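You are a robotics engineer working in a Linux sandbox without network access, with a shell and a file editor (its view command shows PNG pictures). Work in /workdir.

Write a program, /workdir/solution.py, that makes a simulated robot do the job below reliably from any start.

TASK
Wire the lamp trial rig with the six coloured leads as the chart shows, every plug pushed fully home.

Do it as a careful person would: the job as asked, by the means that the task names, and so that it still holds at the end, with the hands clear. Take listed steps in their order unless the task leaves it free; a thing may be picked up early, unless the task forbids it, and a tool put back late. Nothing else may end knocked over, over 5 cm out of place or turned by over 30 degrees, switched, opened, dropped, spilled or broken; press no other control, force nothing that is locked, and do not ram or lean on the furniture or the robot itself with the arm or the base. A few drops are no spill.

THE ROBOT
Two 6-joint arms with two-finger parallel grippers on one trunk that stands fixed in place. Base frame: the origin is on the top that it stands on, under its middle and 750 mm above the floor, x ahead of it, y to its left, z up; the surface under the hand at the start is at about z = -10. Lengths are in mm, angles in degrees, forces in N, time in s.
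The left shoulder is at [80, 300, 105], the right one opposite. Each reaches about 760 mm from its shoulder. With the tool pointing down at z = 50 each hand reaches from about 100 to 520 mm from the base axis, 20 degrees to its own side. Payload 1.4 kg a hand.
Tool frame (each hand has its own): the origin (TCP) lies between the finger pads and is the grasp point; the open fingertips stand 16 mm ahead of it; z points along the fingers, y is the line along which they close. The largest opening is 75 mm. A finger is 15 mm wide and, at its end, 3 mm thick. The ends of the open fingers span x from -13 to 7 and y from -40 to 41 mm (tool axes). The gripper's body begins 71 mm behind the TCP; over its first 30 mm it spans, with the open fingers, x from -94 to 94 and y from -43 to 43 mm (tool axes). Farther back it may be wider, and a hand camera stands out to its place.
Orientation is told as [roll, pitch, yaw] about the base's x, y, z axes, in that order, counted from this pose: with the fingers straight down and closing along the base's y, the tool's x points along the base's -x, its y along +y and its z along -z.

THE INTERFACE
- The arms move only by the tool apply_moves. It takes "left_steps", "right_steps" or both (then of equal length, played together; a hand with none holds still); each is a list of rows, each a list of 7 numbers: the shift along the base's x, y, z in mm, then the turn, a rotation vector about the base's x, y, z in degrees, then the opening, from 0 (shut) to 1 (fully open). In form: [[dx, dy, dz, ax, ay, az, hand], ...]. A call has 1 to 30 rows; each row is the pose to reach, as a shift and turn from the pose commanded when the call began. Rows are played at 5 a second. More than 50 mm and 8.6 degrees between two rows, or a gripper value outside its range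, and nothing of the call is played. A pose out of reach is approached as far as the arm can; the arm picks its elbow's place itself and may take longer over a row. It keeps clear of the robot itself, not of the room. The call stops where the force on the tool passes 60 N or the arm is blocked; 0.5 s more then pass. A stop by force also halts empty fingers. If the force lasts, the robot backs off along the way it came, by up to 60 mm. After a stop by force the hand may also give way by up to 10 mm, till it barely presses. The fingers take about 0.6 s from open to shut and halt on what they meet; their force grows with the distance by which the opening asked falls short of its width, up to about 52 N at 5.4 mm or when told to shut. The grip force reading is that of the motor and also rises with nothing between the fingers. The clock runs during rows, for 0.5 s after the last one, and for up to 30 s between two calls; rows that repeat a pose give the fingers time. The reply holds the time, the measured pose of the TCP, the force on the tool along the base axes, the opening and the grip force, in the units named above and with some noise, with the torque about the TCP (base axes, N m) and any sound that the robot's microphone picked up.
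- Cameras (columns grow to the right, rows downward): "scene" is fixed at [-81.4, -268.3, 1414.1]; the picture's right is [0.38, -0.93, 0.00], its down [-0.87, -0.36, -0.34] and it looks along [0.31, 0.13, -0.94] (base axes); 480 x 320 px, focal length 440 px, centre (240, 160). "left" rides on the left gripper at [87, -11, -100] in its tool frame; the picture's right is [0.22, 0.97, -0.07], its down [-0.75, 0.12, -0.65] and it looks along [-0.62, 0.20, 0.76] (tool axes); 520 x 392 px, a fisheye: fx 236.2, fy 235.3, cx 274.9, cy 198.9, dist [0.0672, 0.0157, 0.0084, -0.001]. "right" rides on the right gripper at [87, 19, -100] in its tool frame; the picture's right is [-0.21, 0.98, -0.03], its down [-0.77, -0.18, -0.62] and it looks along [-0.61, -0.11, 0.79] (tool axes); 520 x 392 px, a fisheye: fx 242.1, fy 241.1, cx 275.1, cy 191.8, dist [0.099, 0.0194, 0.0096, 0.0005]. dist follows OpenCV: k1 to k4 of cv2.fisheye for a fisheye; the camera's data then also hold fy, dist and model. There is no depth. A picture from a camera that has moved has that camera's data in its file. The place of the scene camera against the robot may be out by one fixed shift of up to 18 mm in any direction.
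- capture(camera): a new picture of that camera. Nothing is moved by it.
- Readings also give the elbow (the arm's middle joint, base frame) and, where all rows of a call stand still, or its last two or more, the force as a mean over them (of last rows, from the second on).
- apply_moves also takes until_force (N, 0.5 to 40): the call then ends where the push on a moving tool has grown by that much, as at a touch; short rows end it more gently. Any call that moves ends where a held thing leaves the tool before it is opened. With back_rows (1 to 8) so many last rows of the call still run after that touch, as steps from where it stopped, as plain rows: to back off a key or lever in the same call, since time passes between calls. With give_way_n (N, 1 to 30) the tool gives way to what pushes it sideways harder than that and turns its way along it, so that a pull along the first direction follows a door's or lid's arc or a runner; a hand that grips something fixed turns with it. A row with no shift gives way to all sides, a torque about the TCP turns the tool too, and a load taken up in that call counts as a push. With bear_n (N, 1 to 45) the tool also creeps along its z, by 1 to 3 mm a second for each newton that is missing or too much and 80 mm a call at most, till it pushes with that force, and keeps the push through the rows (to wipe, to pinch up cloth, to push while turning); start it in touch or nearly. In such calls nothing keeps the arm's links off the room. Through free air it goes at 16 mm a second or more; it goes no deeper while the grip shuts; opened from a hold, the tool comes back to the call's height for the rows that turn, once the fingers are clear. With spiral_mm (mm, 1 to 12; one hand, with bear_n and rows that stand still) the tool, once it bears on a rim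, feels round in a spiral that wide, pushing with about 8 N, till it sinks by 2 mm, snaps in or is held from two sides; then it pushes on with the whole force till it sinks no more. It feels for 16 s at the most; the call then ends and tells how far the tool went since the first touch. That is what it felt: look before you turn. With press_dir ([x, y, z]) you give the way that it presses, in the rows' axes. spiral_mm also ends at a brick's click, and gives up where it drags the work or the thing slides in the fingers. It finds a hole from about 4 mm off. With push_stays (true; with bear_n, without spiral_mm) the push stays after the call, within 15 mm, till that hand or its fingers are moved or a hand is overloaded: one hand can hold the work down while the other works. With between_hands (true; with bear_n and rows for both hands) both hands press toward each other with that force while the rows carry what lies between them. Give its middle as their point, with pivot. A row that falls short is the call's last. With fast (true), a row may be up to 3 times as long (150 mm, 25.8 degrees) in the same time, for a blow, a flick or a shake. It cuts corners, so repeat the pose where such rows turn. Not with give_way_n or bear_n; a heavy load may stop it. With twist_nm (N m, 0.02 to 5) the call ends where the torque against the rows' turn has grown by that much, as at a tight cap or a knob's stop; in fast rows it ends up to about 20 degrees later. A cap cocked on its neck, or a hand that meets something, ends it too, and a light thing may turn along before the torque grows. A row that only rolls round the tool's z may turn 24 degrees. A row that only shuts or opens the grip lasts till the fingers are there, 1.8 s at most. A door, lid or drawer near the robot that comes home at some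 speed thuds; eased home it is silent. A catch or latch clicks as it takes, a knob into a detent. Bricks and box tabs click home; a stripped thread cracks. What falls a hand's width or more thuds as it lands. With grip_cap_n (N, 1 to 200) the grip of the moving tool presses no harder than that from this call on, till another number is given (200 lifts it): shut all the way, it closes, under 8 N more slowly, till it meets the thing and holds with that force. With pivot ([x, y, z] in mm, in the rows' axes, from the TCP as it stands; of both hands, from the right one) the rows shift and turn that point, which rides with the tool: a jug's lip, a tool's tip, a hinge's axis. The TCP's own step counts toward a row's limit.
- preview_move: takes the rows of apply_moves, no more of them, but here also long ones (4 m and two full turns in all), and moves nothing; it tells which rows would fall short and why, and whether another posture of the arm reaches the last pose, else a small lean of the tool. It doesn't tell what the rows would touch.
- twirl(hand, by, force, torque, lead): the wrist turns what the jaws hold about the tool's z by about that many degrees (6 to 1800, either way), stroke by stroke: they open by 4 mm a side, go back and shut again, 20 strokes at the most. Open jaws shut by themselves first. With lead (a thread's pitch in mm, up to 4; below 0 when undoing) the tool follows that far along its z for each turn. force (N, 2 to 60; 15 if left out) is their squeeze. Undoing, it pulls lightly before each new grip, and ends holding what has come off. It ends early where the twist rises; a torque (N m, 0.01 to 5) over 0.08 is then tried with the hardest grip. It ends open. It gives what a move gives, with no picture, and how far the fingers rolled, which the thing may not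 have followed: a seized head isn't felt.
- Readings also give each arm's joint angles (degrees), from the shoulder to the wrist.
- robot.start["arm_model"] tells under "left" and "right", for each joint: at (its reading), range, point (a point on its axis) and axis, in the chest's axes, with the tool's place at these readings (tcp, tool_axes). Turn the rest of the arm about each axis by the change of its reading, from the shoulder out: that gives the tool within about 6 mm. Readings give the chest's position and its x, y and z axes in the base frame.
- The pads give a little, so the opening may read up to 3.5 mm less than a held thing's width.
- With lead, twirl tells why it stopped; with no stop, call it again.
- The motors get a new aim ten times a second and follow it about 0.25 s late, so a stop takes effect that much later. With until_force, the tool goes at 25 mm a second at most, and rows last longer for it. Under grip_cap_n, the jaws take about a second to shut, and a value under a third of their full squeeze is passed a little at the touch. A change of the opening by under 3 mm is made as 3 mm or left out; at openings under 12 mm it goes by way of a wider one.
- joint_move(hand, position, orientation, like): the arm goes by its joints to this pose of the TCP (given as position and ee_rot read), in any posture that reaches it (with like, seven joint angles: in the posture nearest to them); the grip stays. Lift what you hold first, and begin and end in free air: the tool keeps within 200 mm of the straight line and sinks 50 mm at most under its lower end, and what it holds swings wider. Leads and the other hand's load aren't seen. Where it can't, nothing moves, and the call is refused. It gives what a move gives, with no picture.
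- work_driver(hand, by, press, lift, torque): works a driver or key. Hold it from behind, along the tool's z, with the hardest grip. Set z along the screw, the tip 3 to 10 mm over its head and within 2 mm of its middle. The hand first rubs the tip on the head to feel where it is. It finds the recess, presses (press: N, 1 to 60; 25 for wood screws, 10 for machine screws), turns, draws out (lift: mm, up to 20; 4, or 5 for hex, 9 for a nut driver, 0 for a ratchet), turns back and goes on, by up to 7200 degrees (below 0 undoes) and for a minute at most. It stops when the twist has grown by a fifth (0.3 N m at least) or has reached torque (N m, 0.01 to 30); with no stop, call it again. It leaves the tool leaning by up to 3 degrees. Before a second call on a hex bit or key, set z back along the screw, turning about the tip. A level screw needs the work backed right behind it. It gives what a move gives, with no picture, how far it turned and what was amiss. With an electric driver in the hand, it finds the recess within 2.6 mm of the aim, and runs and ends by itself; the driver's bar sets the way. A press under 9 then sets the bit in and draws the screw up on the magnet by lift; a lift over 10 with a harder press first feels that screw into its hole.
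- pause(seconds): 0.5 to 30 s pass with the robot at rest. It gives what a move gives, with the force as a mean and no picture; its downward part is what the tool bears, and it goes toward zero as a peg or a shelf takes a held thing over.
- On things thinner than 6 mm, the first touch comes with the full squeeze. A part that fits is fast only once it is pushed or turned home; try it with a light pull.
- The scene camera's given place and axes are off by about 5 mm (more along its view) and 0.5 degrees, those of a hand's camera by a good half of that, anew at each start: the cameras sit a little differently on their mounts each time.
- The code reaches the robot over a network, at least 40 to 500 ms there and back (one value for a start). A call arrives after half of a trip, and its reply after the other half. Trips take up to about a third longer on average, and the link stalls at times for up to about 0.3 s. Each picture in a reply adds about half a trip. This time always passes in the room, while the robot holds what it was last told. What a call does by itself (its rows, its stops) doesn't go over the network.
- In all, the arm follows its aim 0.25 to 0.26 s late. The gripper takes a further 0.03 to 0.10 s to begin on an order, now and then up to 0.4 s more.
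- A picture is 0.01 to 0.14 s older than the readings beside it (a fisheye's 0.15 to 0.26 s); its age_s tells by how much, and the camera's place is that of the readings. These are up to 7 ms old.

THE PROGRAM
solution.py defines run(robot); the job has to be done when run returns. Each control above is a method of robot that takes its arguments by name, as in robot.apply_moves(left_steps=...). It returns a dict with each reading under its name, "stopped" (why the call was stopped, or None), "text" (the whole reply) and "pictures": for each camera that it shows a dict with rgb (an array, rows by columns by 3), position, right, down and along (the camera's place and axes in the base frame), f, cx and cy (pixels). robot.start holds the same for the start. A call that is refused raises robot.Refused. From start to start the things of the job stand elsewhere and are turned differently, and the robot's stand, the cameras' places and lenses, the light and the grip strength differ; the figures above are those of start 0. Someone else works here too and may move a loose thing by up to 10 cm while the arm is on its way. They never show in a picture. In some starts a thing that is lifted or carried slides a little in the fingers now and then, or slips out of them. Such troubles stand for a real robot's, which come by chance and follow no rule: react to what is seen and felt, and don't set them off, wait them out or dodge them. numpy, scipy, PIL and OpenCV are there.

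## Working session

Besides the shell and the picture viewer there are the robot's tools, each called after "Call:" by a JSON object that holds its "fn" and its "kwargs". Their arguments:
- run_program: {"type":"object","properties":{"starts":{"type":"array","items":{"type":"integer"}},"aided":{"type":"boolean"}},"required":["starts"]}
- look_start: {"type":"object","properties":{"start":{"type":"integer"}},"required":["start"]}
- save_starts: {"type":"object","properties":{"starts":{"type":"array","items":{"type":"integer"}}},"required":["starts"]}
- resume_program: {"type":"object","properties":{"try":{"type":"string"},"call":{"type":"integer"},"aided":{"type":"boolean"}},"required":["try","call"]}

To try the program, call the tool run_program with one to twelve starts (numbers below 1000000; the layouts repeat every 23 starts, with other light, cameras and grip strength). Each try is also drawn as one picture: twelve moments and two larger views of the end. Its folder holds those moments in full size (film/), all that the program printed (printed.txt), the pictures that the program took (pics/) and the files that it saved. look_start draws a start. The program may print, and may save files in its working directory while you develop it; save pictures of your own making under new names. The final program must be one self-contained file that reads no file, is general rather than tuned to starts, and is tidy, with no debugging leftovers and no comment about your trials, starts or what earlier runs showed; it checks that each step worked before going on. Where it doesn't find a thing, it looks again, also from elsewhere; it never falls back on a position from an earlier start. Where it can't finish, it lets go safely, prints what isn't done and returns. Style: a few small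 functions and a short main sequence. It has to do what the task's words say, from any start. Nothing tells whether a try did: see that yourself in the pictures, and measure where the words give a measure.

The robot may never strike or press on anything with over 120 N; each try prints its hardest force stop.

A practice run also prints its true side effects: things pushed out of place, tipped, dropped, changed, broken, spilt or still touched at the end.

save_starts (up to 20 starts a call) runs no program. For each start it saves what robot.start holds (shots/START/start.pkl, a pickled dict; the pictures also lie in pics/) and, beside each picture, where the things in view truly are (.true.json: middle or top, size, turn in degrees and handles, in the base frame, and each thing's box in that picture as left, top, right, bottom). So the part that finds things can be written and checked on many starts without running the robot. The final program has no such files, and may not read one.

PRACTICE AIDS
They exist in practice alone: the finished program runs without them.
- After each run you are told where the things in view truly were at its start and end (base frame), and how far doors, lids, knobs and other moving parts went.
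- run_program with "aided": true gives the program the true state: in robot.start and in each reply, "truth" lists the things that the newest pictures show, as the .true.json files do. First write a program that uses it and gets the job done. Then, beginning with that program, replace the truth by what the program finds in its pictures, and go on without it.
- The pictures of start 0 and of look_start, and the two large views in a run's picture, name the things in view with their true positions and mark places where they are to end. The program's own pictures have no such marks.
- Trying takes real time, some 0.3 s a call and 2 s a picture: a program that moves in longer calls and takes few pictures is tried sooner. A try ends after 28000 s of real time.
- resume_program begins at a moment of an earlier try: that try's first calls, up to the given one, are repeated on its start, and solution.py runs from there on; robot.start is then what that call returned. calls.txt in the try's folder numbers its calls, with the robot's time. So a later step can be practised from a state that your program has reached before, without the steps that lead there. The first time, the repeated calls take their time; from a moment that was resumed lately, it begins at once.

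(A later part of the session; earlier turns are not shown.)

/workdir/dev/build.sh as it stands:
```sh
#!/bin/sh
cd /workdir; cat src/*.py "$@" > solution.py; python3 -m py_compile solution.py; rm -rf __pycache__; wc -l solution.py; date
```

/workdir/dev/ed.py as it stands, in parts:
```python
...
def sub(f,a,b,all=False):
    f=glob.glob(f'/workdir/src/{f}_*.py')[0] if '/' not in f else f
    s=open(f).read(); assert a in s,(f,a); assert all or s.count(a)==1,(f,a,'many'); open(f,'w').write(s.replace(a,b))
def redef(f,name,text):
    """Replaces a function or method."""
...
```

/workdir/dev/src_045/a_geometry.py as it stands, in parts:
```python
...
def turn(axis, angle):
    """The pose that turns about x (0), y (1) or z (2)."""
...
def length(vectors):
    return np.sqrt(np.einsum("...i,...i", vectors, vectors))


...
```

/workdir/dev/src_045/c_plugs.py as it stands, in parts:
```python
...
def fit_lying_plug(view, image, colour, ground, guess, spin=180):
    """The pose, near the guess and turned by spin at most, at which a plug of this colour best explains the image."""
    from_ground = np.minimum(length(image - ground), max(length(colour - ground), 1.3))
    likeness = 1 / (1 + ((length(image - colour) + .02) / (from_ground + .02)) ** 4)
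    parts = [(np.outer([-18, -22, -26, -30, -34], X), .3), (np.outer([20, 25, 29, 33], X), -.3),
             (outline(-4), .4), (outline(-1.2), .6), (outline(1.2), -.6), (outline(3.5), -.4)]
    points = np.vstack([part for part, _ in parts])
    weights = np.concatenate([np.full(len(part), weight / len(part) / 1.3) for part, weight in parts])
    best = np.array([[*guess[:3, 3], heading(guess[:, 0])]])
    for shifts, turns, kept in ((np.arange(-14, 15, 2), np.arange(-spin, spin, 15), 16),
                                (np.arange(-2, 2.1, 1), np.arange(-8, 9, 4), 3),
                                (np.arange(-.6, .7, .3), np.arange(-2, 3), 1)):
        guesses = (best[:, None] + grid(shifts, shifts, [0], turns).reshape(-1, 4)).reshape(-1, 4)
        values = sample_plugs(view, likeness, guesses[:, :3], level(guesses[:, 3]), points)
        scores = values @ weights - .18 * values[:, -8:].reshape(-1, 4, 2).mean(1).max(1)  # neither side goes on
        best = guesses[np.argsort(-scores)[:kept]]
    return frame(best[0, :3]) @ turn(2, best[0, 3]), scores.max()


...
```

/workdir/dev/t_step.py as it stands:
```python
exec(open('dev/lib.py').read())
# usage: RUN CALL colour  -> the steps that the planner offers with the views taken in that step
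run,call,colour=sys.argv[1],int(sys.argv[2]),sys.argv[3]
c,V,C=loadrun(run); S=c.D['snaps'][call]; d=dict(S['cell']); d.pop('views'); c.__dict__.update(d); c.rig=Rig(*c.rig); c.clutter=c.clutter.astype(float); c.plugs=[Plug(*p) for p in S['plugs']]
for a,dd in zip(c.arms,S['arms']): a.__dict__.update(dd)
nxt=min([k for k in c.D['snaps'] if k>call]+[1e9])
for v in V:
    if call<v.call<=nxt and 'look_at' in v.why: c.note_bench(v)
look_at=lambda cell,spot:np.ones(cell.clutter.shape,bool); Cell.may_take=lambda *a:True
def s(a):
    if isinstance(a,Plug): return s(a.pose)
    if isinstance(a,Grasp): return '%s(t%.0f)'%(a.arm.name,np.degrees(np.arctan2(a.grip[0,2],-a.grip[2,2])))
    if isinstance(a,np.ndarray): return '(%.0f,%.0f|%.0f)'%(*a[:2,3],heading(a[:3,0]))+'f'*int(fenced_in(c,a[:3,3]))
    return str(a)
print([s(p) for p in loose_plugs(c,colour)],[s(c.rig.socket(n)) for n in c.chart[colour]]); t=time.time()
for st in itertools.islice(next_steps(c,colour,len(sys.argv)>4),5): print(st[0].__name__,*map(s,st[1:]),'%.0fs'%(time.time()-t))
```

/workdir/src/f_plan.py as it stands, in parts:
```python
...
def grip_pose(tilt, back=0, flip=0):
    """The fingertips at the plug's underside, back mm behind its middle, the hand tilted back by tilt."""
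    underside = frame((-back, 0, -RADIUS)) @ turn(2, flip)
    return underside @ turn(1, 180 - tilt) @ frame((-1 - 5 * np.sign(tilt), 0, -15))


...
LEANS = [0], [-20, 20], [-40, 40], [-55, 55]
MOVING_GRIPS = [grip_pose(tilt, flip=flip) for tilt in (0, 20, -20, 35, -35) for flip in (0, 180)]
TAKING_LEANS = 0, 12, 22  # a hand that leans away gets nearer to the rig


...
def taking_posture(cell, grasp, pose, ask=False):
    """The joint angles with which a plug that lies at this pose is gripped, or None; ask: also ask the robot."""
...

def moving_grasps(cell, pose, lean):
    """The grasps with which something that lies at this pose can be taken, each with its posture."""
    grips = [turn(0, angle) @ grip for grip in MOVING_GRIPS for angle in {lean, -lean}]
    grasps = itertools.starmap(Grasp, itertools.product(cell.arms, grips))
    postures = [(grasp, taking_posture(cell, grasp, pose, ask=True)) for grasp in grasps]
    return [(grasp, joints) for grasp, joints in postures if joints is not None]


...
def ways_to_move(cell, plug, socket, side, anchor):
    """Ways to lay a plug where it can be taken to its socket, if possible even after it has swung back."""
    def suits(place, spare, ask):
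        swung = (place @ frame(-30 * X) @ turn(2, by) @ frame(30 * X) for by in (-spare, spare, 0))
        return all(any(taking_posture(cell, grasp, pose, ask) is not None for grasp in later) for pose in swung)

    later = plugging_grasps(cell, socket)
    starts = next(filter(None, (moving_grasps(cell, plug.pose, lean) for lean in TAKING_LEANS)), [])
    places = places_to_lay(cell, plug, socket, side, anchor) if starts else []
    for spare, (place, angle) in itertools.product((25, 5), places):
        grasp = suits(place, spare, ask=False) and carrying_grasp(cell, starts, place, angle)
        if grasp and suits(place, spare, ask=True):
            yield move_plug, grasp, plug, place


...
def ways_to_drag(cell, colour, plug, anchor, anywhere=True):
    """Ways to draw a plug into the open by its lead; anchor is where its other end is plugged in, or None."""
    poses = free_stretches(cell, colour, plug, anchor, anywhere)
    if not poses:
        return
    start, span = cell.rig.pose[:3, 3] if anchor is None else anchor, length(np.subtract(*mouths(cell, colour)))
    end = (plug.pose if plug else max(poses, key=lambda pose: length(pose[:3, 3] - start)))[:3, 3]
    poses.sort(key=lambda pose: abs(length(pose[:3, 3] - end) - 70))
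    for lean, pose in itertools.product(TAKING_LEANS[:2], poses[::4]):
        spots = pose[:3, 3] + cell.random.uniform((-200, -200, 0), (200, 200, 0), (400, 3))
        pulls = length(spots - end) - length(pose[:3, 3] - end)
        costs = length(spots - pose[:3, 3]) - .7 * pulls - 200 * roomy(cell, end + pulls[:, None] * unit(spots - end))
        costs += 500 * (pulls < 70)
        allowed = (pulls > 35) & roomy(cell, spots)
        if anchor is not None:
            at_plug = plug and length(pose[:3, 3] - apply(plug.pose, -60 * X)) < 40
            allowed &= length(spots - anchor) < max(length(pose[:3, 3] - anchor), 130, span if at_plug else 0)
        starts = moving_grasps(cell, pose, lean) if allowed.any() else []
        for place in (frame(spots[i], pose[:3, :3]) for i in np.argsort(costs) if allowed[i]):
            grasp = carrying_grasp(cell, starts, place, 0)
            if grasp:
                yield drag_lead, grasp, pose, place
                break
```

View /workdir/v/a.png

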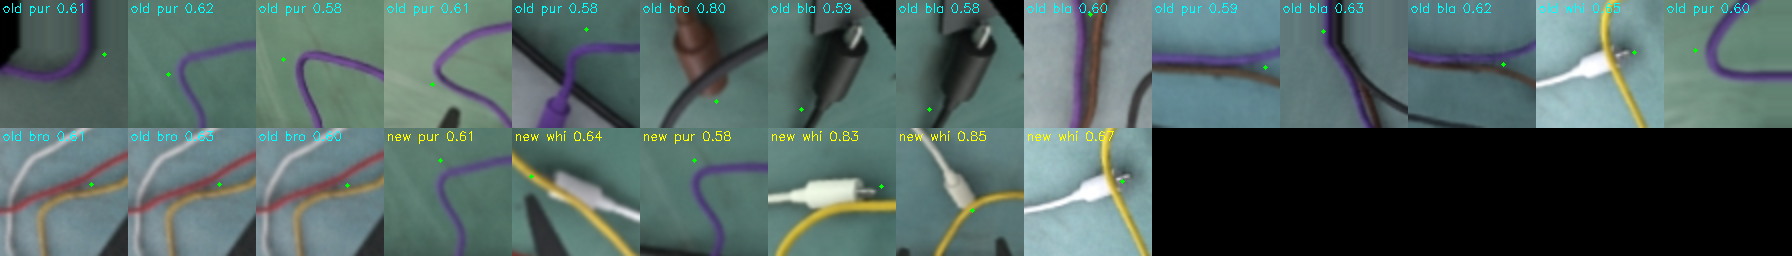

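```bash
cd /workdir && python3 - <<'E'
import sys; sys.path.insert(0,'dev')
from ed import *
if 'TAKING_LEANS' in open('src/f_plan.py').read():
    sub('c','max(length(colour - ground), 1.3))','max(length(colour - ground), .8))')
    sub('f','''MOVING_GRIPS = [grip_pose(tilt, flip=flip) for tilt in (0, 20, -20, 35, -35) for flip in (0, 180)]
TAKING_LEANS = 0, 12, 22  # a hand that leans away gets nearer to the rig
''','''MOVING_GRIPS = [[grip_pose(tilt, flip=flip) for tilt in (0, 20, -20, 35, -35) for flip in (0, 180)]]
MOVING_GRIPS += [[turn(0, lean) @ grip_pose(tilt, flip=flip) for tilt in (0, 20, 35) for flip in (0, 180)
                  for lean in leans] for leans in ([-12, 12], [-22, 22])]  # leaning away, the hand gets nearer the rig
''')
    redef('f','moving_grasps','''def moving_grasps(cell, pose, grips):
    """The grasps with which something that lies at this pose can be taken, each with its posture."""
    grasps = itertools.starmap(Grasp, itertools.product(cell.arms, grips))
    postures = [(grasp, taking_posture(cell, grasp, pose, ask=True)) for grasp in grasps]
    return [(grasp, joints) for grasp, joints in postures if joints is not None]
''')
    sub('f','plug.pose, lean) for lean in TAKING_LEANS','plug.pose, grips) for grips in MOVING_GRIPS')
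    sub('f','for lean, pose in itertools.product(TAKING_LEANS[:2]','for grips, pose in itertools.product(MOVING_GRIPS[:2]')
    sub('f','moving_grasps(cell, pose, lean) if','moving_grasps(cell, pose, grips) if')
E
diff -r src dev/src_045 | grep -c '^[<>]'; awk 'length>120' src/*.py; for a in "040_start5011 brown" "041_start5034 white" "043_start6073 white"; do set -- $a; n=$(grep -B30 "TROUBLE no $2" runs/$1/dev.txt | grep "== step" | tail -1 | awk '{print $1}'); echo "$1 $n"; [ -n "$n" ] && timeout 170 python3 dev/t_step.py $1 $n $2; done
```

```text
18
040_start5011 1172
['(184,91|39)'] ['(168,143|46)', '(232,80|46)']
drag_lead left(t20) (136,40|60) (182,-17|60) 2s
drag_lead right(t20) (136,40|60) (168,-20|60) 2s
drag_lead left(t-0) (130,30|60) (183,-34|60) 2s
041_start5034 3118
['(665,-366|-11)'] ['(494,-177|46)f', '(704,-382|46)']
043_start6073 3341
[] ['(335,-336|2)f', '(347,-630|2)']
```

```bash
cd /workdir && rm -rf dev/src_048; cp -r src dev/src_048; dev/build.sh dev/hook.py
```

```text
1675 solution.py
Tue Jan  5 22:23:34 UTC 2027
```

Call:
{"fn": "run_program", "kwargs": {"starts": [7012,7013,7014,7015,7016,7017,7018,7019,7020,7021,7022,7033]}}

```text
start 7012: the program ran to its end; ended at 1917 s after 1337 calls; force stops 0; side effects: none; picture: runs/048_start7012/film.png
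truly, at the start (base frame, mm): brown rig lead middle [228.0, -95.0, -2.0]; brown lead plug middle [193.0, 41.0, 2.0], turned 10.0 degrees; brown lead plug middle [323.0, -161.0, 2.0], turned 107.0 degrees; black rig lead middle [138.0, -236.0, -2.0]; black lead plug middle [102.0, -84.0, 2.0], turned 17.0 degrees; black lead plug middle [173.0, -388.0, 2.0], turned -176.0 degrees; purple rig lead middle [195.0, -65.0, 0.0]; purple lead plug middle [97.0, 30.0, 2.0], turned -118.0 degrees; purple lead plug middle [225.0, -201.0, 2.0], turned -18.0 degrees; red rig lead middle [380.0, -359.0, -2.0]; red lead plug middle [210.0, -263.0, 2.0], turned 61.0 degrees; red lead plug middle [470.0, -526.0, 2.0], turned -178.0 degrees; yellow rig lead middle [560.0, -356.0, -2.0]; yellow lead plug middle [448.0, -254.0, 2.0], turned -126.0 degrees; yellow lead plug middle [627.0, -494.0, 2.0], turned 16.0 degrees; white rig lead middle [512.0, -426.0, -2.0]
truly, at the end (base frame, mm): brown rig lead middle [153.0, 60.0, 24.0]; brown lead plug middle [176.0, 132.0, 37.0], turned -4.0 degrees; brown lead plug middle [238.0, 68.0, 37.0], turned 133.0 degrees; black rig lead middle [270.0, -74.0, 26.0]; black lead plug middle [267.0, 39.0, 37.0], turned 7.0 degrees; black lead plug middle [377.0, -74.0, 38.0], turned -43.0 degrees; purple rig lead middle [313.0, -116.0, 28.0]; purple lead plug middle [321.0, -17.0, 38.0], turned -31.0 degrees; purple lead plug middle [405.0, -103.0, 38.0], turned -50.0 degrees; red rig lead middle [483.0, -295.0, 20.0]; red lead plug middle [438.0, -136.0, 37.0], turned -41.0 degrees; red lead plug middle [635.0, -338.0, 38.0], turned 137.0 degrees; yellow rig lead middle [467.0, -255.0, 30.0]; yellow lead plug middle [466.0, -165.0, 38.0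], turned -44.0 degrees; yellow lead plug middle [570.0, -272.0, 38.0], turned 129.0 degrees; white rig lead middle [542.0, -351.0, 23.0]
brown lead: the lead was not gripped
brown lead: no brown plug can be found and reached
brown lead: the lead was not gripped
brown lead: no brown plug can be found and reached
brown lead: the brown plug is not where it was seen
brown lead: no brown plug can be found and reached
brown lead: the brown plug was not gripped
brown lead: the brown plug was not gripped
white lead: the plug doesn't follow the hand
All twelve plugs are home.

start 7013: the program ran to its end; ended at 822 s after 612 calls; force stops 0; side effects: none; picture: runs/048_start7013/film.png
truly, at the start (base frame, mm): brown rig lead middle [349.0, -39.0, 0.0]; brown lead plug middle [364.0, 101.0, 0.0], turned -180.0 degrees; brown lead plug middle [369.0, -179.0, 0.0], turned -2.0 degrees; black rig lead middle [79.0, -41.0, -4.0]; black lead plug middle [141.0, 91.0, 0.0], turned -47.0 degrees; black lead plug middle [119.0, -173.0, 0.0], turned -135.0 degrees; purple rig lead middle [281.0, 77.0, -4.0]; purple lead plug middle [269.0, 208.0, 0.0], turned 143.0 degrees; purple lead plug middle [360.0, -43.0, 0.0], turned 35.0 degrees; red rig lead middle [149.0, -435.0, -3.0]; red lead plug middle [191.0, -253.0, 0.0], turned -44.0 degrees; red lead plug middle [199.0, -625.0, 0.0], turned 180.0 degrees; yellow rig lead middle [304.0, -457.0, -4.0]; yellow lead plug middle [291.0, -306.0, 0.0], turned 0.0 degrees; yellow lead plug middle [264.0, -601.0, 0.0], turned 120.0 degrees; white rig lead middle [210.0, -326.0, -3.0]
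truly, at the end (base frame, mm): brown rig lead middle [333.0, 110.0, 21.0]; brown lead plug middle [411.0, 155.0, 36.0], turned -92.0 degrees; brown lead plug middle [408.0, 65.0, 36.0], turned 88.0 degrees; black rig lead middle [327.0, -56.0, 25.0]; black lead plug middle [407.0, 24.0, 36.0], turned -88.0 degrees; black lead plug middle [401.0, -132.0, 36.0], turned -96.0 degrees; purple rig lead middle [330.0, -114.0, 19.0]; purple lead plug middle [404.0, -53.0, 36.0], turned 61.0 degrees; purple lead plug middle [399.0, -173.0, 37.0], turned -91.0 degrees; red rig lead middle [315.0, -361.0, 19.0]; red lead plug middle [398.0, -220.0, 37.0], turned -94.0 degrees; red lead plug middle [389.0, -502.0, 36.0], turned -92.0 degrees; yellow rig lead middle [319.0, -340.0, 22.0]; yellow lead plug middle [397.0, -262.0, 36.0], turned -86.0 degrees; yellow lead plug middle [392.0, -410.0, 36.0], turned -92.0 degrees; white rig lead middle [315.0, -444.0, 24.0]
All twelve plugs are home.

start 7014: the program ran to its end; ended at 783 s after 562 calls; force stops 0; side effects: none; picture: runs/048_start7014/film.png
truly, at the start (base frame, mm): brown rig lead middle [245.0, 400.0, -3.0]; brown lead plug middle [303.0, 525.0, 1.0], turned 145.0 degrees; brown lead plug middle [281.0, 282.0, 1.0], turned 44.0 degrees; black rig lead middle [183.0, 380.0, -1.0]; black lead plug middle [153.0, 526.0, 1.0], turned 175.0 degrees; black lead plug middle [257.0, 248.0, 1.0], turned 35.0 degrees; purple rig lead middle [206.0, 294.0, -3.0]; purple lead plug middle [202.0, 439.0, 1.0], turned 1.0 degrees; purple lead plug middle [253.0, 162.0, 1.0], turned -149.0 degrees; red rig lead middle [100.0, -33.0, -3.0]; red lead plug middle [165.0, 148.0, 1.0], turned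 163.0 degrees; red lead plug middle [120.0, -228.0, 1.0], turned 16.0 degrees; yellow rig lead middle [277.0, -86.0, -3.0]; yellow lead plug middle [302.0, 61.0, 1.0], turned -23.0 degrees; yellow lead plug middle [341.0, -203.0, 1.0], turned -113.0 degrees; white rig lead middle [199.0, -142.0, -3.0]
truly, at the end (base frame, mm): brown rig lead middle [288.0, 413.0, 25.0]; brown lead plug middle [363.0, 468.0, 36.0], turned 54.0 degrees; brown lead plug middle [368.0, 379.0, 37.0], turned -87.0 degrees; black rig lead middle [300.0, 253.0, 23.0]; black lead plug middle [370.0, 337.0, 37.0], turned -60.0 degrees; black lead plug middle [379.0, 182.0, 36.0], turned -105.0 degrees; purple rig lead middle [303.0, 192.0, 26.0]; purple lead plug middle [375.0, 260.0, 37.0], turned -97.0 degrees; purple lead plug middle [381.0, 141.0, 36.0], turned -92.0 degrees; red rig lead middle [315.0, -45.0, 24.0]; red lead plug middle [384.0, 93.0, 37.0], turned 86.0 degrees; red lead plug middle [400.0, -188.0, 38.0], turned -85.0 degrees; yellow rig lead middle [315.0, -31.0, 19.0]; yellow lead plug middle [386.0, 52.0, 37.0], turned -84.0 degrees; yellow lead plug middle [395.0, -96.0, 37.0], turned -88.0 degrees; white rig lead middle [321.0, -137.0, 22.0]
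black lead: the black plug was not gripped
All twelve plugs are home.

start 7015: the program ran to its end; ended at 1010 s after 839 calls; force stops 0; side effects: none; picture: runs/048_start7015/film.png
truly, at the start (base frame, mm): brown rig lead middle [352.0, 109.0, -7.0]; brown lead plug middle [298.0, 232.0, -3.0], turned 24.0 degrees; brown lead plug middle [358.0, -31.0, -3.0], turned 171.0 degrees; black rig lead middle [199.0, 19.0, -7.0]; black lead plug middle [189.0, 167.0, -3.0], turned 17.0 degrees; black lead plug middle [153.0, -126.0, -3.0], turned 152.0 degrees; purple rig lead middle [279.0, 173.0, -7.0]; purple lead plug middle [188.0, 270.0, -3.0], turned -114.0 degrees; purple lead plug middle [285.0, 41.0, -3.0], turned -33.0 degrees; red rig lead middle [167.0, -236.0, -7.0]; red lead plug middle [204.0, -37.0, -3.0], turned -6.0 degrees; red lead plug middle [198.0, -418.0, -3.0], turned -131.0 degrees; yellow rig lead middle [339.0, -274.0, -7.0]; yellow lead plug middle [400.0, -138.0, -3.0], turned -40.0 degrees; yellow lead plug middle [360.0, -417.0, -3.0], turned -153.0 degrees; white rig lead middle [303.0, -326.0, -7.0]
truly, at the end (base frame, mm): brown rig lead middle [307.0, 239.0, 23.0]; brown lead plug middle [376.0, 305.0, 32.0], turned -78.0 degrees; brown lead plug middle [385.0, 215.0, 32.0], turned -83.0 degrees; black rig lead middle [327.0, 84.0, 25.0]; black lead plug middle [389.0, 176.0, 32.0], turned -83.0 degrees; black lead plug middle [407.0, 16.0, 32.0], turned -89.0 degrees; purple rig lead middle [333.0, 22.0, 19.0]; purple lead plug middle [398.0, 98.0, 31.0], turned -76.0 degrees; purple lead plug middle [412.0, -23.0, 32.0], turned 99.0 degrees; red rig lead middle [353.0, -216.0, 13.0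]; red lead plug middle [417.0, -68.0, 32.0], turned -75.0 degrees; yellow rig lead middle [358.0, -197.0, 16.0]; yellow lead plug middle [421.0, -107.0, 32.0], turned -66.0 degrees; yellow lead plug middle [439.0, -257.0, 31.0], turned -87.0 degrees; white rig lead middle [370.0, -301.0, 14.0]; white lead plug middle [426.0, -147.0, 32.0], turned 74.0 degrees
All twelve plugs are home.

start 7016: the program ran to its end; ended at 2097 s after 1869 calls; force stops 0; side effects: none; picture: runs/048_start7016/film.png
truly, at the start (base frame, mm): brown rig lead middle [236.0, -31.0, 1.0]; brown lead plug middle [240.0, 114.0, 5.0], turned 171.0 degrees; brown lead plug middle [245.0, -175.0, 5.0], turned -8.0 degrees; black rig lead middle [110.0, -22.0, 2.0]; black lead plug middle [79.0, 113.0, 5.0], turned 29.0 degrees; black lead plug middle [89.0, -170.0, 5.0], turned 171.0 degrees; purple rig lead middle [139.0, 35.0, 1.0]; purple lead plug middle [107.0, 172.0, 5.0], turned 9.0 degrees; purple lead plug middle [160.0, -98.0, 5.0], turned -77.0 degrees; red rig lead middle [-22.0, -437.0, 1.0]; red lead plug middle [-44.0, -237.0, 5.0], turned -7.0 degrees; red lead plug middle [67.0, -613.0, 5.0], turned -144.0 degrees; yellow rig lead middle [222.0, -493.0, 1.0]; yellow lead plug middle [182.0, -346.0, 5.0], turned -136.0 degrees; yellow lead plug middle [248.0, -646.0, 5.0], turned 4.0 degrees; white rig lead middle [212.0, -392.0, 2.0]
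truly, at the end (base frame, mm): brown rig lead middle [231.0, 57.0, 26.0]; brown lead plug middle [308.0, 108.0, 40.0], turned 85.0 degrees; brown lead plug middle [306.0, 18.0, 40.0], turned -94.0 degrees; black rig lead middle [238.0, -99.0, 46.0]; black lead plug middle [305.0, -22.0, 40.0], turned -86.0 degrees; black lead plug middle [302.0, -181.0, 41.0], turned -93.0 degrees; purple rig lead middle [231.0, -163.0, 33.0]; purple lead plug middle [305.0, -100.0, 40.0], turned -79.0 degrees; purple lead plug middle [303.0, -221.0, 40.0], turned -91.0 degrees; red rig lead middle [232.0, -418.0, 29.0]; red lead plug middle [303.0, -267.0, 39.0], turned -90.0 degrees; red lead plug middle [300.0, -549.0, 40.0], turned -141.0 degrees; yellow rig lead middle [232.0, -396.0, 22.0]; yellow lead plug middle [302.0, -307.0, 40.0], turned -88.0 degrees; yellow lead plug middle [301.0, -457.0, 40.0], turned -92.0 degrees; white rig lead middle [231.0, -483.0, 24.0]
white lead: the white plug is not where it was seen
black lead: the left arm stopped: out of reach
red lead: the red plug is not where it was seen
All twelve plugs are home.

start 7017: the program ran to its end; ended at 1082 s after 845 calls; force stops 0; side effects: none; picture: runs/048_start7017/film.png
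truly, at the start (base frame, mm): brown rig lead middle [326.0, -20.0, -4.0]; brown lead plug middle [366.0, 115.0, 0.0], turned 142.0 degrees; brown lead plug middle [297.0, -162.0, 0.0], turned -6.0 degrees; black rig lead middle [129.0, 57.0, -4.0]; black lead plug middle [232.0, 169.0, 0.0], turned -46.0 degrees; black lead plug middle [77.0, -85.0, 0.0], turned 7.0 degrees; purple rig lead middle [271.0, 87.0, -4.0]; purple lead plug middle [307.0, 228.0, 0.0], turned 174.0 degrees; purple lead plug middle [227.0, -53.0, 0.0], turned -19.0 degrees; red rig lead middle [126.0, -407.0, -4.0]; red lead plug middle [189.0, -221.0, 0.0], turned -12.0 degrees; red lead plug middle [9.0, -565.0, 0.0], turned 165.0 degrees; yellow rig lead middle [320.0, -415.0, -4.0]; yellow lead plug middle [367.0, -274.0, 0.0], turned -46.0 degrees; yellow lead plug middle [288.0, -569.0, 0.0], turned 165.0 degrees; white rig lead middle [238.0, -397.0, -4.0]
truly, at the end (base frame, mm): brown rig lead middle [320.0, 112.0, 27.0]; brown lead plug middle [399.0, 163.0, 37.0], turned -58.0 degrees; brown lead plug middle [396.0, 74.0, 37.0], turned -96.0 degrees; black rig lead middle [315.0, -46.0, 24.0]; black lead plug middle [394.0, 33.0, 37.0], turned -83.0 degrees; black lead plug middle [389.0, -123.0, 37.0], turned -92.0 degrees; purple rig lead middle [316.0, -110.0, 23.0]; purple lead plug middle [391.0, -45.0, 36.0], turned 78.0 degrees; purple lead plug middle [387.0, -164.0, 37.0], turned -87.0 degrees; red rig lead middle [301.0, -349.0, 18.0]; red lead plug middle [386.0, -212.0, 36.0], turned -88.0 degrees; red lead plug middle [376.0, -493.0, 37.0], turned -93.0 degrees; yellow rig lead middle [306.0, -331.0, 22.0]; yellow lead plug middle [384.0, -253.0, 37.0],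 turned -91.0 degrees; yellow lead plug middle [379.0, -401.0, 36.0], turned -101.0 degrees; white rig lead middle [301.0, -436.0, 20.0]
All twelve plugs are home.

start 7018: the program ran to its end; ended at 826 s after 553 calls; force stops 0; side effects: none; picture: runs/048_start7018/film.png
truly, at the start (base frame, mm): brown rig lead middle [390.0, 204.0, -1.0]; brown lead plug middle [332.0, 307.0, 3.0], turned -118.0 degrees; brown lead plug middle [348.0, 76.0, 3.0], turned -31.0 degrees; black rig lead middle [176.0, 190.0, -1.0]; black lead plug middle [202.0, 337.0, 3.0], turned 176.0 degrees; black lead plug middle [152.0, 44.0, 3.0], turned -2.0 degrees; purple rig lead middle [244.0, 143.0, 0.0]; purple lead plug middle [151.0, 252.0, 3.0], turned -118.0 degrees; purple lead plug middle [302.0, 11.0, 2.0], turned 13.0 degrees; red rig lead middle [193.0, -315.0, -1.0]; red lead plug middle [200.0, -124.0, 3.0], turned -44.0 degrees; red lead plug middle [154.0, -505.0, 2.0], turned 140.0 degrees; yellow rig lead middle [374.0, -296.0, -1.0]; yellow lead plug middle [397.0, -154.0, 3.0], turned -38.0 degrees; yellow lead plug middle [384.0, -450.0, 3.0], turned -179.0 degrees; white rig lead middle [279.0, -258.0, -1.0]
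truly, at the end (base frame, mm): brown rig lead middle [341.0, 252.0, 28.0]; brown lead plug middle [419.0, 302.0, 38.0], turned 70.0 degrees; brown lead plug middle [419.0, 212.0, 39.0], turned -90.0 degrees; black rig lead middle [344.0, 85.0, 30.0]; black lead plug middle [419.0, 172.0, 39.0], turned 85.0 degrees; black lead plug middle [419.0, 14.0, 39.0], turned -82.0 degrees; purple rig lead middle [344.0, 27.0, 28.0]; purple lead plug middle [419.0, 94.0, 39.0], turned -92.0 degrees; purple lead plug middle [419.0, -27.0, 38.0], turned 95.0 degrees; red rig lead middle [339.0, -219.0, 24.0]; red lead plug middle [419.0, -73.0, 39.0], turned -90.0 degrees; red lead plug middle [420.0, -355.0, 39.0], turned -89.0 degrees; yellow rig lead middle [347.0, -196.0, 23.0]; yellow lead plug middle [419.0, -113.0, 38.0], turned -85.0 degrees; yellow lead plug middle [420.0, -263.0, 38.0], turned -94.0 degrees; white rig lead middle [343.0, -304.0, 23.0]
All twelve plugs are home.

start 7019: the program ran to its end; ended at 808 s after 622 calls; force stops 0; side effects: none; picture: runs/048_start7019/film.png
truly, at the start (base frame, mm): brown rig lead middle [343.0, 46.0, -4.0]; brown lead plug middle [307.0, 186.0, 0.0], turned -151.0 degrees; brown lead plug middle [363.0, -100.0, 0.0], turned 7.0 degrees; black rig lead middle [271.0, 163.0, -4.0]; black lead plug middle [336.0, 306.0, 0.0], turned 0.0 degrees; black lead plug middle [208.0, 19.0, 0.0], turned -18.0 degrees; purple rig lead middle [241.0, 135.0, -3.0]; purple lead plug middle [195.0, 267.0, 0.0], turned -149.0 degrees; purple lead plug middle [253.0, -2.0, 0.0], turned -19.0 degrees; red rig lead middle [147.0, -282.0, -3.0]; red lead plug middle [257.0, -142.0, 0.0], turned -74.0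 degrees; red lead plug middle [157.0, -472.0, 0.0], turned 179.0 degrees; yellow rig lead middle [336.0, -386.0, -4.0]; yellow lead plug middle [326.0, -230.0, 0.0], turned -179.0 degrees; yellow lead plug middle [338.0, -540.0, 0.0], turned -13.0 degrees; white rig lead middle [193.0, -271.0, -4.0]
truly, at the end (base frame, mm): brown rig lead middle [314.0, 184.0, 27.0]; brown lead plug middle [394.0, 228.0, 36.0], turned 87.0 degrees; brown lead plug middle [391.0, 139.0, 36.0], turned 92.0 degrees; black rig lead middle [309.0, 19.0, 25.0]; black lead plug middle [389.0, 97.0, 36.0], turned -37.0 degrees; black lead plug middle [383.0, -57.0, 36.0], turned -92.0 degrees; purple rig lead middle [311.0, -47.0, 24.0]; purple lead plug middle [387.0, 20.0, 36.0], turned 85.0 degrees; purple lead plug middle [383.0, -99.0, 36.0], turned 89.0 degrees; red rig lead middle [298.0, -287.0, 16.0]; red lead plug middle [381.0, -147.0, 37.0], turned -96.0 degrees; red lead plug middle [372.0, -428.0, 36.0], turned -94.0 degrees; yellow rig lead middle [301.0, -266.0, 20.0]; yellow lead plug middle [380.0, -188.0, 36.0], turned 67.0 degrees; yellow lead plug middle [375.0, -336.0, 36.0], turned -95.0 degrees; white rig lead middle [301.0, -380.0, 20.0]
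All twelve plugs are home.

start 7020: the program ran to its end; ended at 1002 s after 718 calls; force stops 0; side effects: none; picture: runs/048_start7020/film.png
truly, at the start (base frame, mm): brown rig lead middle [347.0, 154.0, -3.0]; brown lead plug middle [248.0, 255.0, 1.0], turned -128.0 degrees; brown lead plug middle [373.0, 27.0, 1.0], turned -30.0 degrees; black rig lead middle [101.0, 5.0, -3.0]; black lead plug middle [150.0, 141.0, 1.0], turned 153.0 degrees; black lead plug middle [152.0, -83.0, 1.0], turned 85.0 degrees; purple rig lead middle [287.0, 37.0, -3.0]; purple lead plug middle [288.0, 176.0, 1.0], turned 158.0 degrees; purple lead plug middle [353.0, -88.0, 1.0], turned 36.0 degrees; red rig lead middle [261.0, -447.0, -3.0]; red lead plug middle [204.0, -276.0, 1.0], turned 53.0 degrees; red lead plug middle [349.0, -608.0, 1.0], turned -124.0 degrees; yellow rig lead middle [346.0, -374.0, -2.0]; yellow lead plug middle [320.0, -236.0, 1.0], turned -126.0 degrees; yellow lead plug middle [335.0, -528.0, 1.0], turned 0.0 degrees; white rig lead middle [224.0, -331.0, -3.0]
truly, at the end (base frame, mm): brown rig lead middle [325.0, 172.0, 35.0]; brown lead plug middle [405.0, 216.0, 37.0], turned 89.0 degrees; brown lead plug middle [402.0, 127.0, 37.0], turned 89.0 degrees; black rig lead middle [326.0, 0.0, 30.0]; black lead plug middle [402.0, 85.0, 38.0], turned -149.0 degrees; black lead plug middle [400.0, -71.0, 37.0], turned -89.0 degrees; purple rig lead middle [325.0, -55.0, 26.0]; purple lead plug middle [401.0, 8.0, 37.0], turned 83.0 degrees; purple lead plug middle [399.0, -112.0, 37.0], turned -92.0 degrees; red rig lead middle [316.0, -300.0, 14.0]; red lead plug middle [398.0, -159.0, 36.0], turned -83.0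 degrees; red lead plug middle [393.0, -441.0, 37.0], turned -107.0 degrees; yellow rig lead middle [320.0, -276.0, 19.0]; yellow lead plug middle [397.0, -200.0, 37.0], turned -88.0 degrees; yellow lead plug middle [395.0, -349.0, 37.0], turned 98.0 degrees; white rig lead middle [317.0, -386.0, 22.0]
red lead: the right arm stopped: out of reach
red lead: the plug in DRIVER 1 is not home
All twelve plugs are home.

start 7021: the program ran to its end; ended at 1022 s after 788 calls; force stops 0; side effects: none; picture: runs/048_start7021/film.png
truly, at the start (base frame, mm): brown rig lead middle [210.0, -36.0, -4.0]; brown lead plug middle [150.0, 88.0, 0.0], turned -173.0 degrees; brown lead plug middle [329.0, -94.0, 0.0], turned 86.0 degrees; black rig lead middle [122.0, -17.0, -4.0]; black lead plug middle [57.0, 125.0, 0.0], turned 29.0 degrees; black lead plug middle [187.0, -159.0, 0.0], turned -167.0 degrees; purple rig lead middle [179.0, -68.0, -4.0]; purple lead plug middle [111.0, 59.0, 0.0], turned 23.0 degrees; purple lead plug middle [285.0, -158.0, 0.0], turned -118.0 degrees; red rig lead middle [405.0, -415.0, -4.0]; red lead plug middle [256.0, -309.0, 0.0], turned 81.0 degrees; red lead plug middle [437.0, -595.0, 0.0], turned 178.0 degrees; yellow rig lead middle [554.0, -383.0, -4.0]; yellow lead plug middle [446.0, -270.0, 0.0], turned -140.0 degrees; yellow lead plug middle [660.0, -497.0, 0.0], turned 47.0 degrees; white rig lead middle [542.0, -440.0, -4.0]
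truly, at the end (base frame, mm): brown rig lead middle [197.0, 38.0, 25.0]; brown lead plug middle [227.0, 126.0, 36.0], turned 120.0 degrees; brown lead plug middle [282.0, 55.0, 36.0], turned -49.0 degrees; black rig lead middle [298.0, -90.0, 26.0]; black lead plug middle [307.0, 23.0, 36.0], turned -33.0 degrees; black lead plug middle [404.0, -100.0, 36.0], turned -55.0 degrees; purple rig lead middle [337.0, -136.0, 24.0]; purple lead plug middle [355.0, -38.0, 36.0], turned -43.0 degrees; purple lead plug middle [430.0, -132.0, 36.0], turned -53.0 degrees; red rig lead middle [482.0, -328.0, 20.0]; red lead plug middle [458.0, -169.0, 36.0], turned -51.0 degrees; red lead plug middle [633.0, -391.0, 36.0], turned 129.0 degrees; yellow rig lead middle [472.0, -310.0, 20.0]; yellow lead plug middle [484.0, -201.0, 36.0], turned -42.0 degrees; yellow lead plug middle [575.0, -318.0, 36.0], turned -56.0 degrees; white rig lead middle [539.0, -395.0, 19.0]
All twelve plugs are home.

start 7022: the program ran to its end; ended at 1073 s after 932 calls; force stops 0; side effects: none; picture: runs/048_start7022/film.png
truly, at the start (base frame, mm): brown rig lead middle [386.0, 145.0, 0.0]; brown lead plug middle [337.0, 259.0, 4.0], turned -177.0 degrees; brown lead plug middle [342.0, 26.0, 4.0], turned -50.0 degrees; black rig lead middle [184.0, 176.0, 0.0]; black lead plug middle [161.0, 325.0, 4.0], turned 11.0 degrees; black lead plug middle [156.0, 25.0, 4.0], turned 155.0 degrees; purple rig lead middle [293.0, 221.0, 0.0]; purple lead plug middle [276.0, 366.0, 4.0], turned -160.0 degrees; purple lead plug middle [293.0, 75.0, 4.0], turned -3.0 degrees; red rig lead middle [192.0, -214.0, 0.0]; red lead plug middle [260.0, -29.0, 4.0], turned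 -58.0 degrees; red lead plug middle [131.0, -409.0, 4.0], turned 149.0 degrees; yellow rig lead middle [325.0, -314.0, 0.0]; yellow lead plug middle [304.0, -161.0, 4.0], turned -159.0 degrees; yellow lead plug middle [342.0, -466.0, 4.0], turned -7.0 degrees; white rig lead middle [247.0, -305.0, 0.0]
truly, at the end (base frame, mm): brown rig lead middle [374.0, 229.0, 53.0]; brown lead plug middle [423.0, 299.0, 40.0], turned -42.0 degrees; brown lead plug middle [415.0, 210.0, 40.0], turned -98.0 degrees; black rig lead middle [328.0, 91.0, 30.0]; black lead plug middle [411.0, 169.0, 40.0], turned -95.0 degrees; black lead plug middle [397.0, 13.0, 40.0], turned -133.0 degrees; purple rig lead middle [324.0, 36.0, 28.0]; purple lead plug middle [405.0, 91.0, 40.0], turned 80.0 degrees; purple lead plug middle [394.0, -28.0, 40.0], turned -96.0 degrees; red rig lead middle [298.0, -211.0, 21.0]; red lead plug middle [390.0, -75.0, 40.0], turned -90.0 degrees; red lead plug middle [366.0, -356.0, 40.0], turned -95.0 degrees; yellow rig lead middle [305.0, -187.0, 19.0]; yellow lead plug middle [387.0, -116.0, 40.0], turned 83.0 degrees; yellow lead plug middle [374.0, -264.0, 40.0], turned -101.0 degrees; white rig lead middle [296.0, -296.0, 21.0]
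purple lead: the purple plug was not gripped
red lead: the right arm stopped: out of reach
red lead: the right arm stopped: out of reach
All twelve plugs are home.

start 7033: the program ran to its end; ended at 1181 s after 914 calls; force stops 0; side effects: none; picture: runs/048_start7033/film.png
truly, at the start (base frame, mm): brown rig lead middle [301.0, 246.0, -5.0]; brown lead plug middle [307.0, 389.0, -2.0], turned 165.0 degrees; brown lead plug middle [322.0, 107.0, -2.0], turned 17.0 degrees; black rig lead middle [261.0, 319.0, -5.0]; black lead plug middle [165.0, 440.0, -2.0], turned 47.0 degrees; black lead plug middle [342.0, 186.0, -1.0], turned -133.0 degrees; purple rig lead middle [173.0, 218.0, -6.0]; purple lead plug middle [273.0, 119.0, -2.0], turned 56.0 degrees; red rig lead middle [209.0, -229.0, -5.0]; red lead plug middle [216.0, -26.0, -2.0], turned 6.0 degrees; red lead plug middle [246.0, -419.0, -2.0], turned -141.0 degrees; yellow rig lead middle [395.0, -189.0, -6.0]; yellow lead plug middle [370.0, -35.0, -2.0], turned 17.0 degrees; yellow lead plug middle [420.0, -344.0, -2.0], turned 28.0 degrees; white rig lead middle [191.0, -168.0, -6.0]; white lead plug middle [137.0, 30.0, -2.0], turned 3.0 degrees
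truly, at the end (base frame, mm): brown rig lead middle [296.0, 337.0, 23.0]; brown lead plug middle [358.0, 409.0, 34.0], turned 90.0 degrees; brown lead plug middle [368.0, 320.0, 34.0], turned 100.0 degrees; black rig lead middle [314.0, 213.0, 21.0]; black lead plug middle [372.0, 280.0, 34.0], turned 96.0 degrees; black lead plug middle [390.0, 124.0, 34.0], turned 96.0 degrees; purple rig lead middle [314.0, 131.0, 25.0]; purple lead plug middle [381.0, 203.0, 34.0], turned -83.0 degrees; purple lead plug middle [394.0, 83.0, 34.0], turned 105.0 degrees; red rig lead middle [337.0, -113.0, 16.0]; yellow rig lead middle [337.0, -90.0, 19.0]; white rig lead middle [350.0, -202.0, 21.0]
black lead: the black plug is not where it was seen
All twelve plugs are home.
```

```bash
cd /workdir; cat dev/t_end.py | head -20; grep -A4 "plan.*L-\?[12]" runs/048_*/dev.txt | grep "plan\|TROUBLE\|take\| lay" | cut -c15-19,27-140; echo; grep "plan\|TROUBLE" runs/048_start7012/dev.txt | cut -c1-120 | head -40; python3 dev/t_end.py $(cd runs; ls -d 048_*)
```

```text
import sys,glob,os,cv2,numpy as np
sys.path.insert(0,'dev'); from mont import mont
ims=[]
for run in sys.argv[1:]:
    F=sorted(glob.glob(f'runs/{run}/pics/*.png'),key=lambda f:int(os.path.basename(f).split('_')[0]))[-3:]
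    for f in F:
        im=cv2.imread(f)[::-1,::-1][110:340].copy(); cv2.putText(im,run[9:],(3,14),0,.5,(0,255,255),1); ims.append(im)
mont(ims,'v/a.png',3)
7012/: 486    0 v64 plan drag_lead (94,64,8|0) left(t20,l0)L-12 (61,127,8|0)
7012/- 492  710 v64 TROUBLE the lead was not gripped
7012/: 950    0 v111 plan move_plug white(517,-608,8|-112) 0.93 right(t36,l0)L12 (412,-595,8|-99)
7012/- 959 1358 v112 take 12.5 [-16.8   0.   22.2]
7012/- 964 1366 v112 lay  None
7021/: 432    0 v73 plan move_plug white(608,-584,2|-61) 0.84 right(t37,l0)L22 (538,-430,2|-49)
7021/- 440  576 v74 take 12.5 [-9.1  0.  24.4]
7021/- 445  583 v74 lay  None

 120    0 v26 plan move_plug black(90,-81,8|104) 0.92 left(t-0,l0)F (152,-102,8|113)
 153    0 v29 plan plug_in black(153,-100,8|111) 0.89 right(t36,l0) SURGE OUT
 201    0 v35 plan move_plug black(164,-245,8|-95) 0.88 left(t35,l0) (291,-226,8|-28)
 225    0 v37 plan plug_in black(294,-226,8|-46) 0.84 right(t36,l0) DRIVER IN
 262    0 v41 plan move_plug brown(178,44,8|96) 1.00 left(t20,l0)F (102,103,8|136)
 307    0 v48 plan plug_in brown(99,105,8|135) 0.98 left(t-0,l0)F SUPPLY OUT
 358    0 v55 plan drag_lead (166,-52,8|135) left(t-0,l0)F (97,104,8|135)
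 404    0 v58 plan drag_lead (92,68,8|165) left(t-0,l0)F (47,133,8|165)
 410  629 v58 TROUBLE the lead was not gripped
 438  656 v61 TROUBLE no brown plug can be found and reached
 486    0 v64 plan drag_lead (94,64,8|0) left(t20,l0)L-12 (61,127,8|0)
 492  710 v64 TROUBLE the lead was not gripped
 523  740 v67 plan move_plug brown(179,36,8|-39) 0.99 right(t20,l0) (98,102,8|115)
 573  816 v74 TROUBLE no brown plug can be found and reached
 580    0 v75 plan plug_in brown(103,110,8|112) 0.85 right(t36,l0) SURGE IN
 584  832 v76 TROUBLE the brown plug is not where it was seen
 617  870 v79 TROUBLE no brown plug can be found and reached
 638    0 v80 plan move_plug brown(107,104,8|107) 0.94 left(t20,l0)F (108,100,8|101)
 668    0 v82 plan move_plug brown(116,108,8|115) 0.89 left(t-20,l0)F (104,98,8|109)
 694    0 v84 plan move_plug brown(120,120,8|127) 0.91 left(t-0,l0)F (140,73,8|121)
 702  978 v85 TROUBLE the brown plug was not gripped
 721    0 v86 plan move_plug brown(110,129,8|129) 0.97 left(t20,l0)F (127,74,8|83)
 729 1010 v87 TROUBLE the brown plug was not gripped
 741 1021 v87 plan plug_in purple(86,32,8|154) 0.96 right(t36,l0) DUSK OUT
 772    0 v92 plan plug_in purple(252,-268,8|-58) 0.91 right(t36,l0) DRIVER DIM
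 810    0 v96 plan move_plug yellow(441,-247,8|148) 0.96 right(t-0,l0)F (317,-234,8|78)
 841    0 v99 plan plug_in yellow(528,-417,8|-19) 0.94 right(t36,l0) WARM IN
 893    0 v105 plan move_plug yellow(286,-250,8|147) 0.95 right(t-0,l0)F (375,-198,8|79)
 914    0 v107 plan plug_in yellow(342,-197,8|111) 0.95 right(t36,l0) DRIVER 2
 950    0 v111 plan move_plug white(517,-608,8|-112) 0.93 right(t36,l0)L12 (412,-595,8|-99)
 977    0 v114 plan plug_in white(411,-593,8|-111) 0.97 right(t40,l-40) AMBER IN
1019    0 v119 plan move_plug white(392,-226,8|122) 0.89 right(t20,l0) (554,-359,8|4)
1039    0 v121 plan plug_in white(499,-329,8|60) 0.88 right(t36,l0) DRIVER 3
1052 1493 v124 TROUBLE the plug doesn't follow the hand
1077    0 v127 plan drag_lead (464,-388,8|90) right(t0,l0) (430,-474,8|90)
1107    0 v128 plan move_plug white(405,-417,8|95) 0.83 right(t0,l0) (482,-358,8|42)
1127    0 v130 plan plug_in white(433,-349,8|83) 0.92 right(t36,l0) DRIVER 3
1158    0 v134 plan plug_in red(468,-514,8|-86) 1.00 right(t36,l-20) COOL IN
1199    0 v139 plan move_plug red(252,-288,8|147) 0.97 right(t-0,l0)F (331,-249,8|80)
1220    0 v141 plan plug_in red(327,-253,8|98) 0.97 right(t36,l0) DRIVER 1
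```

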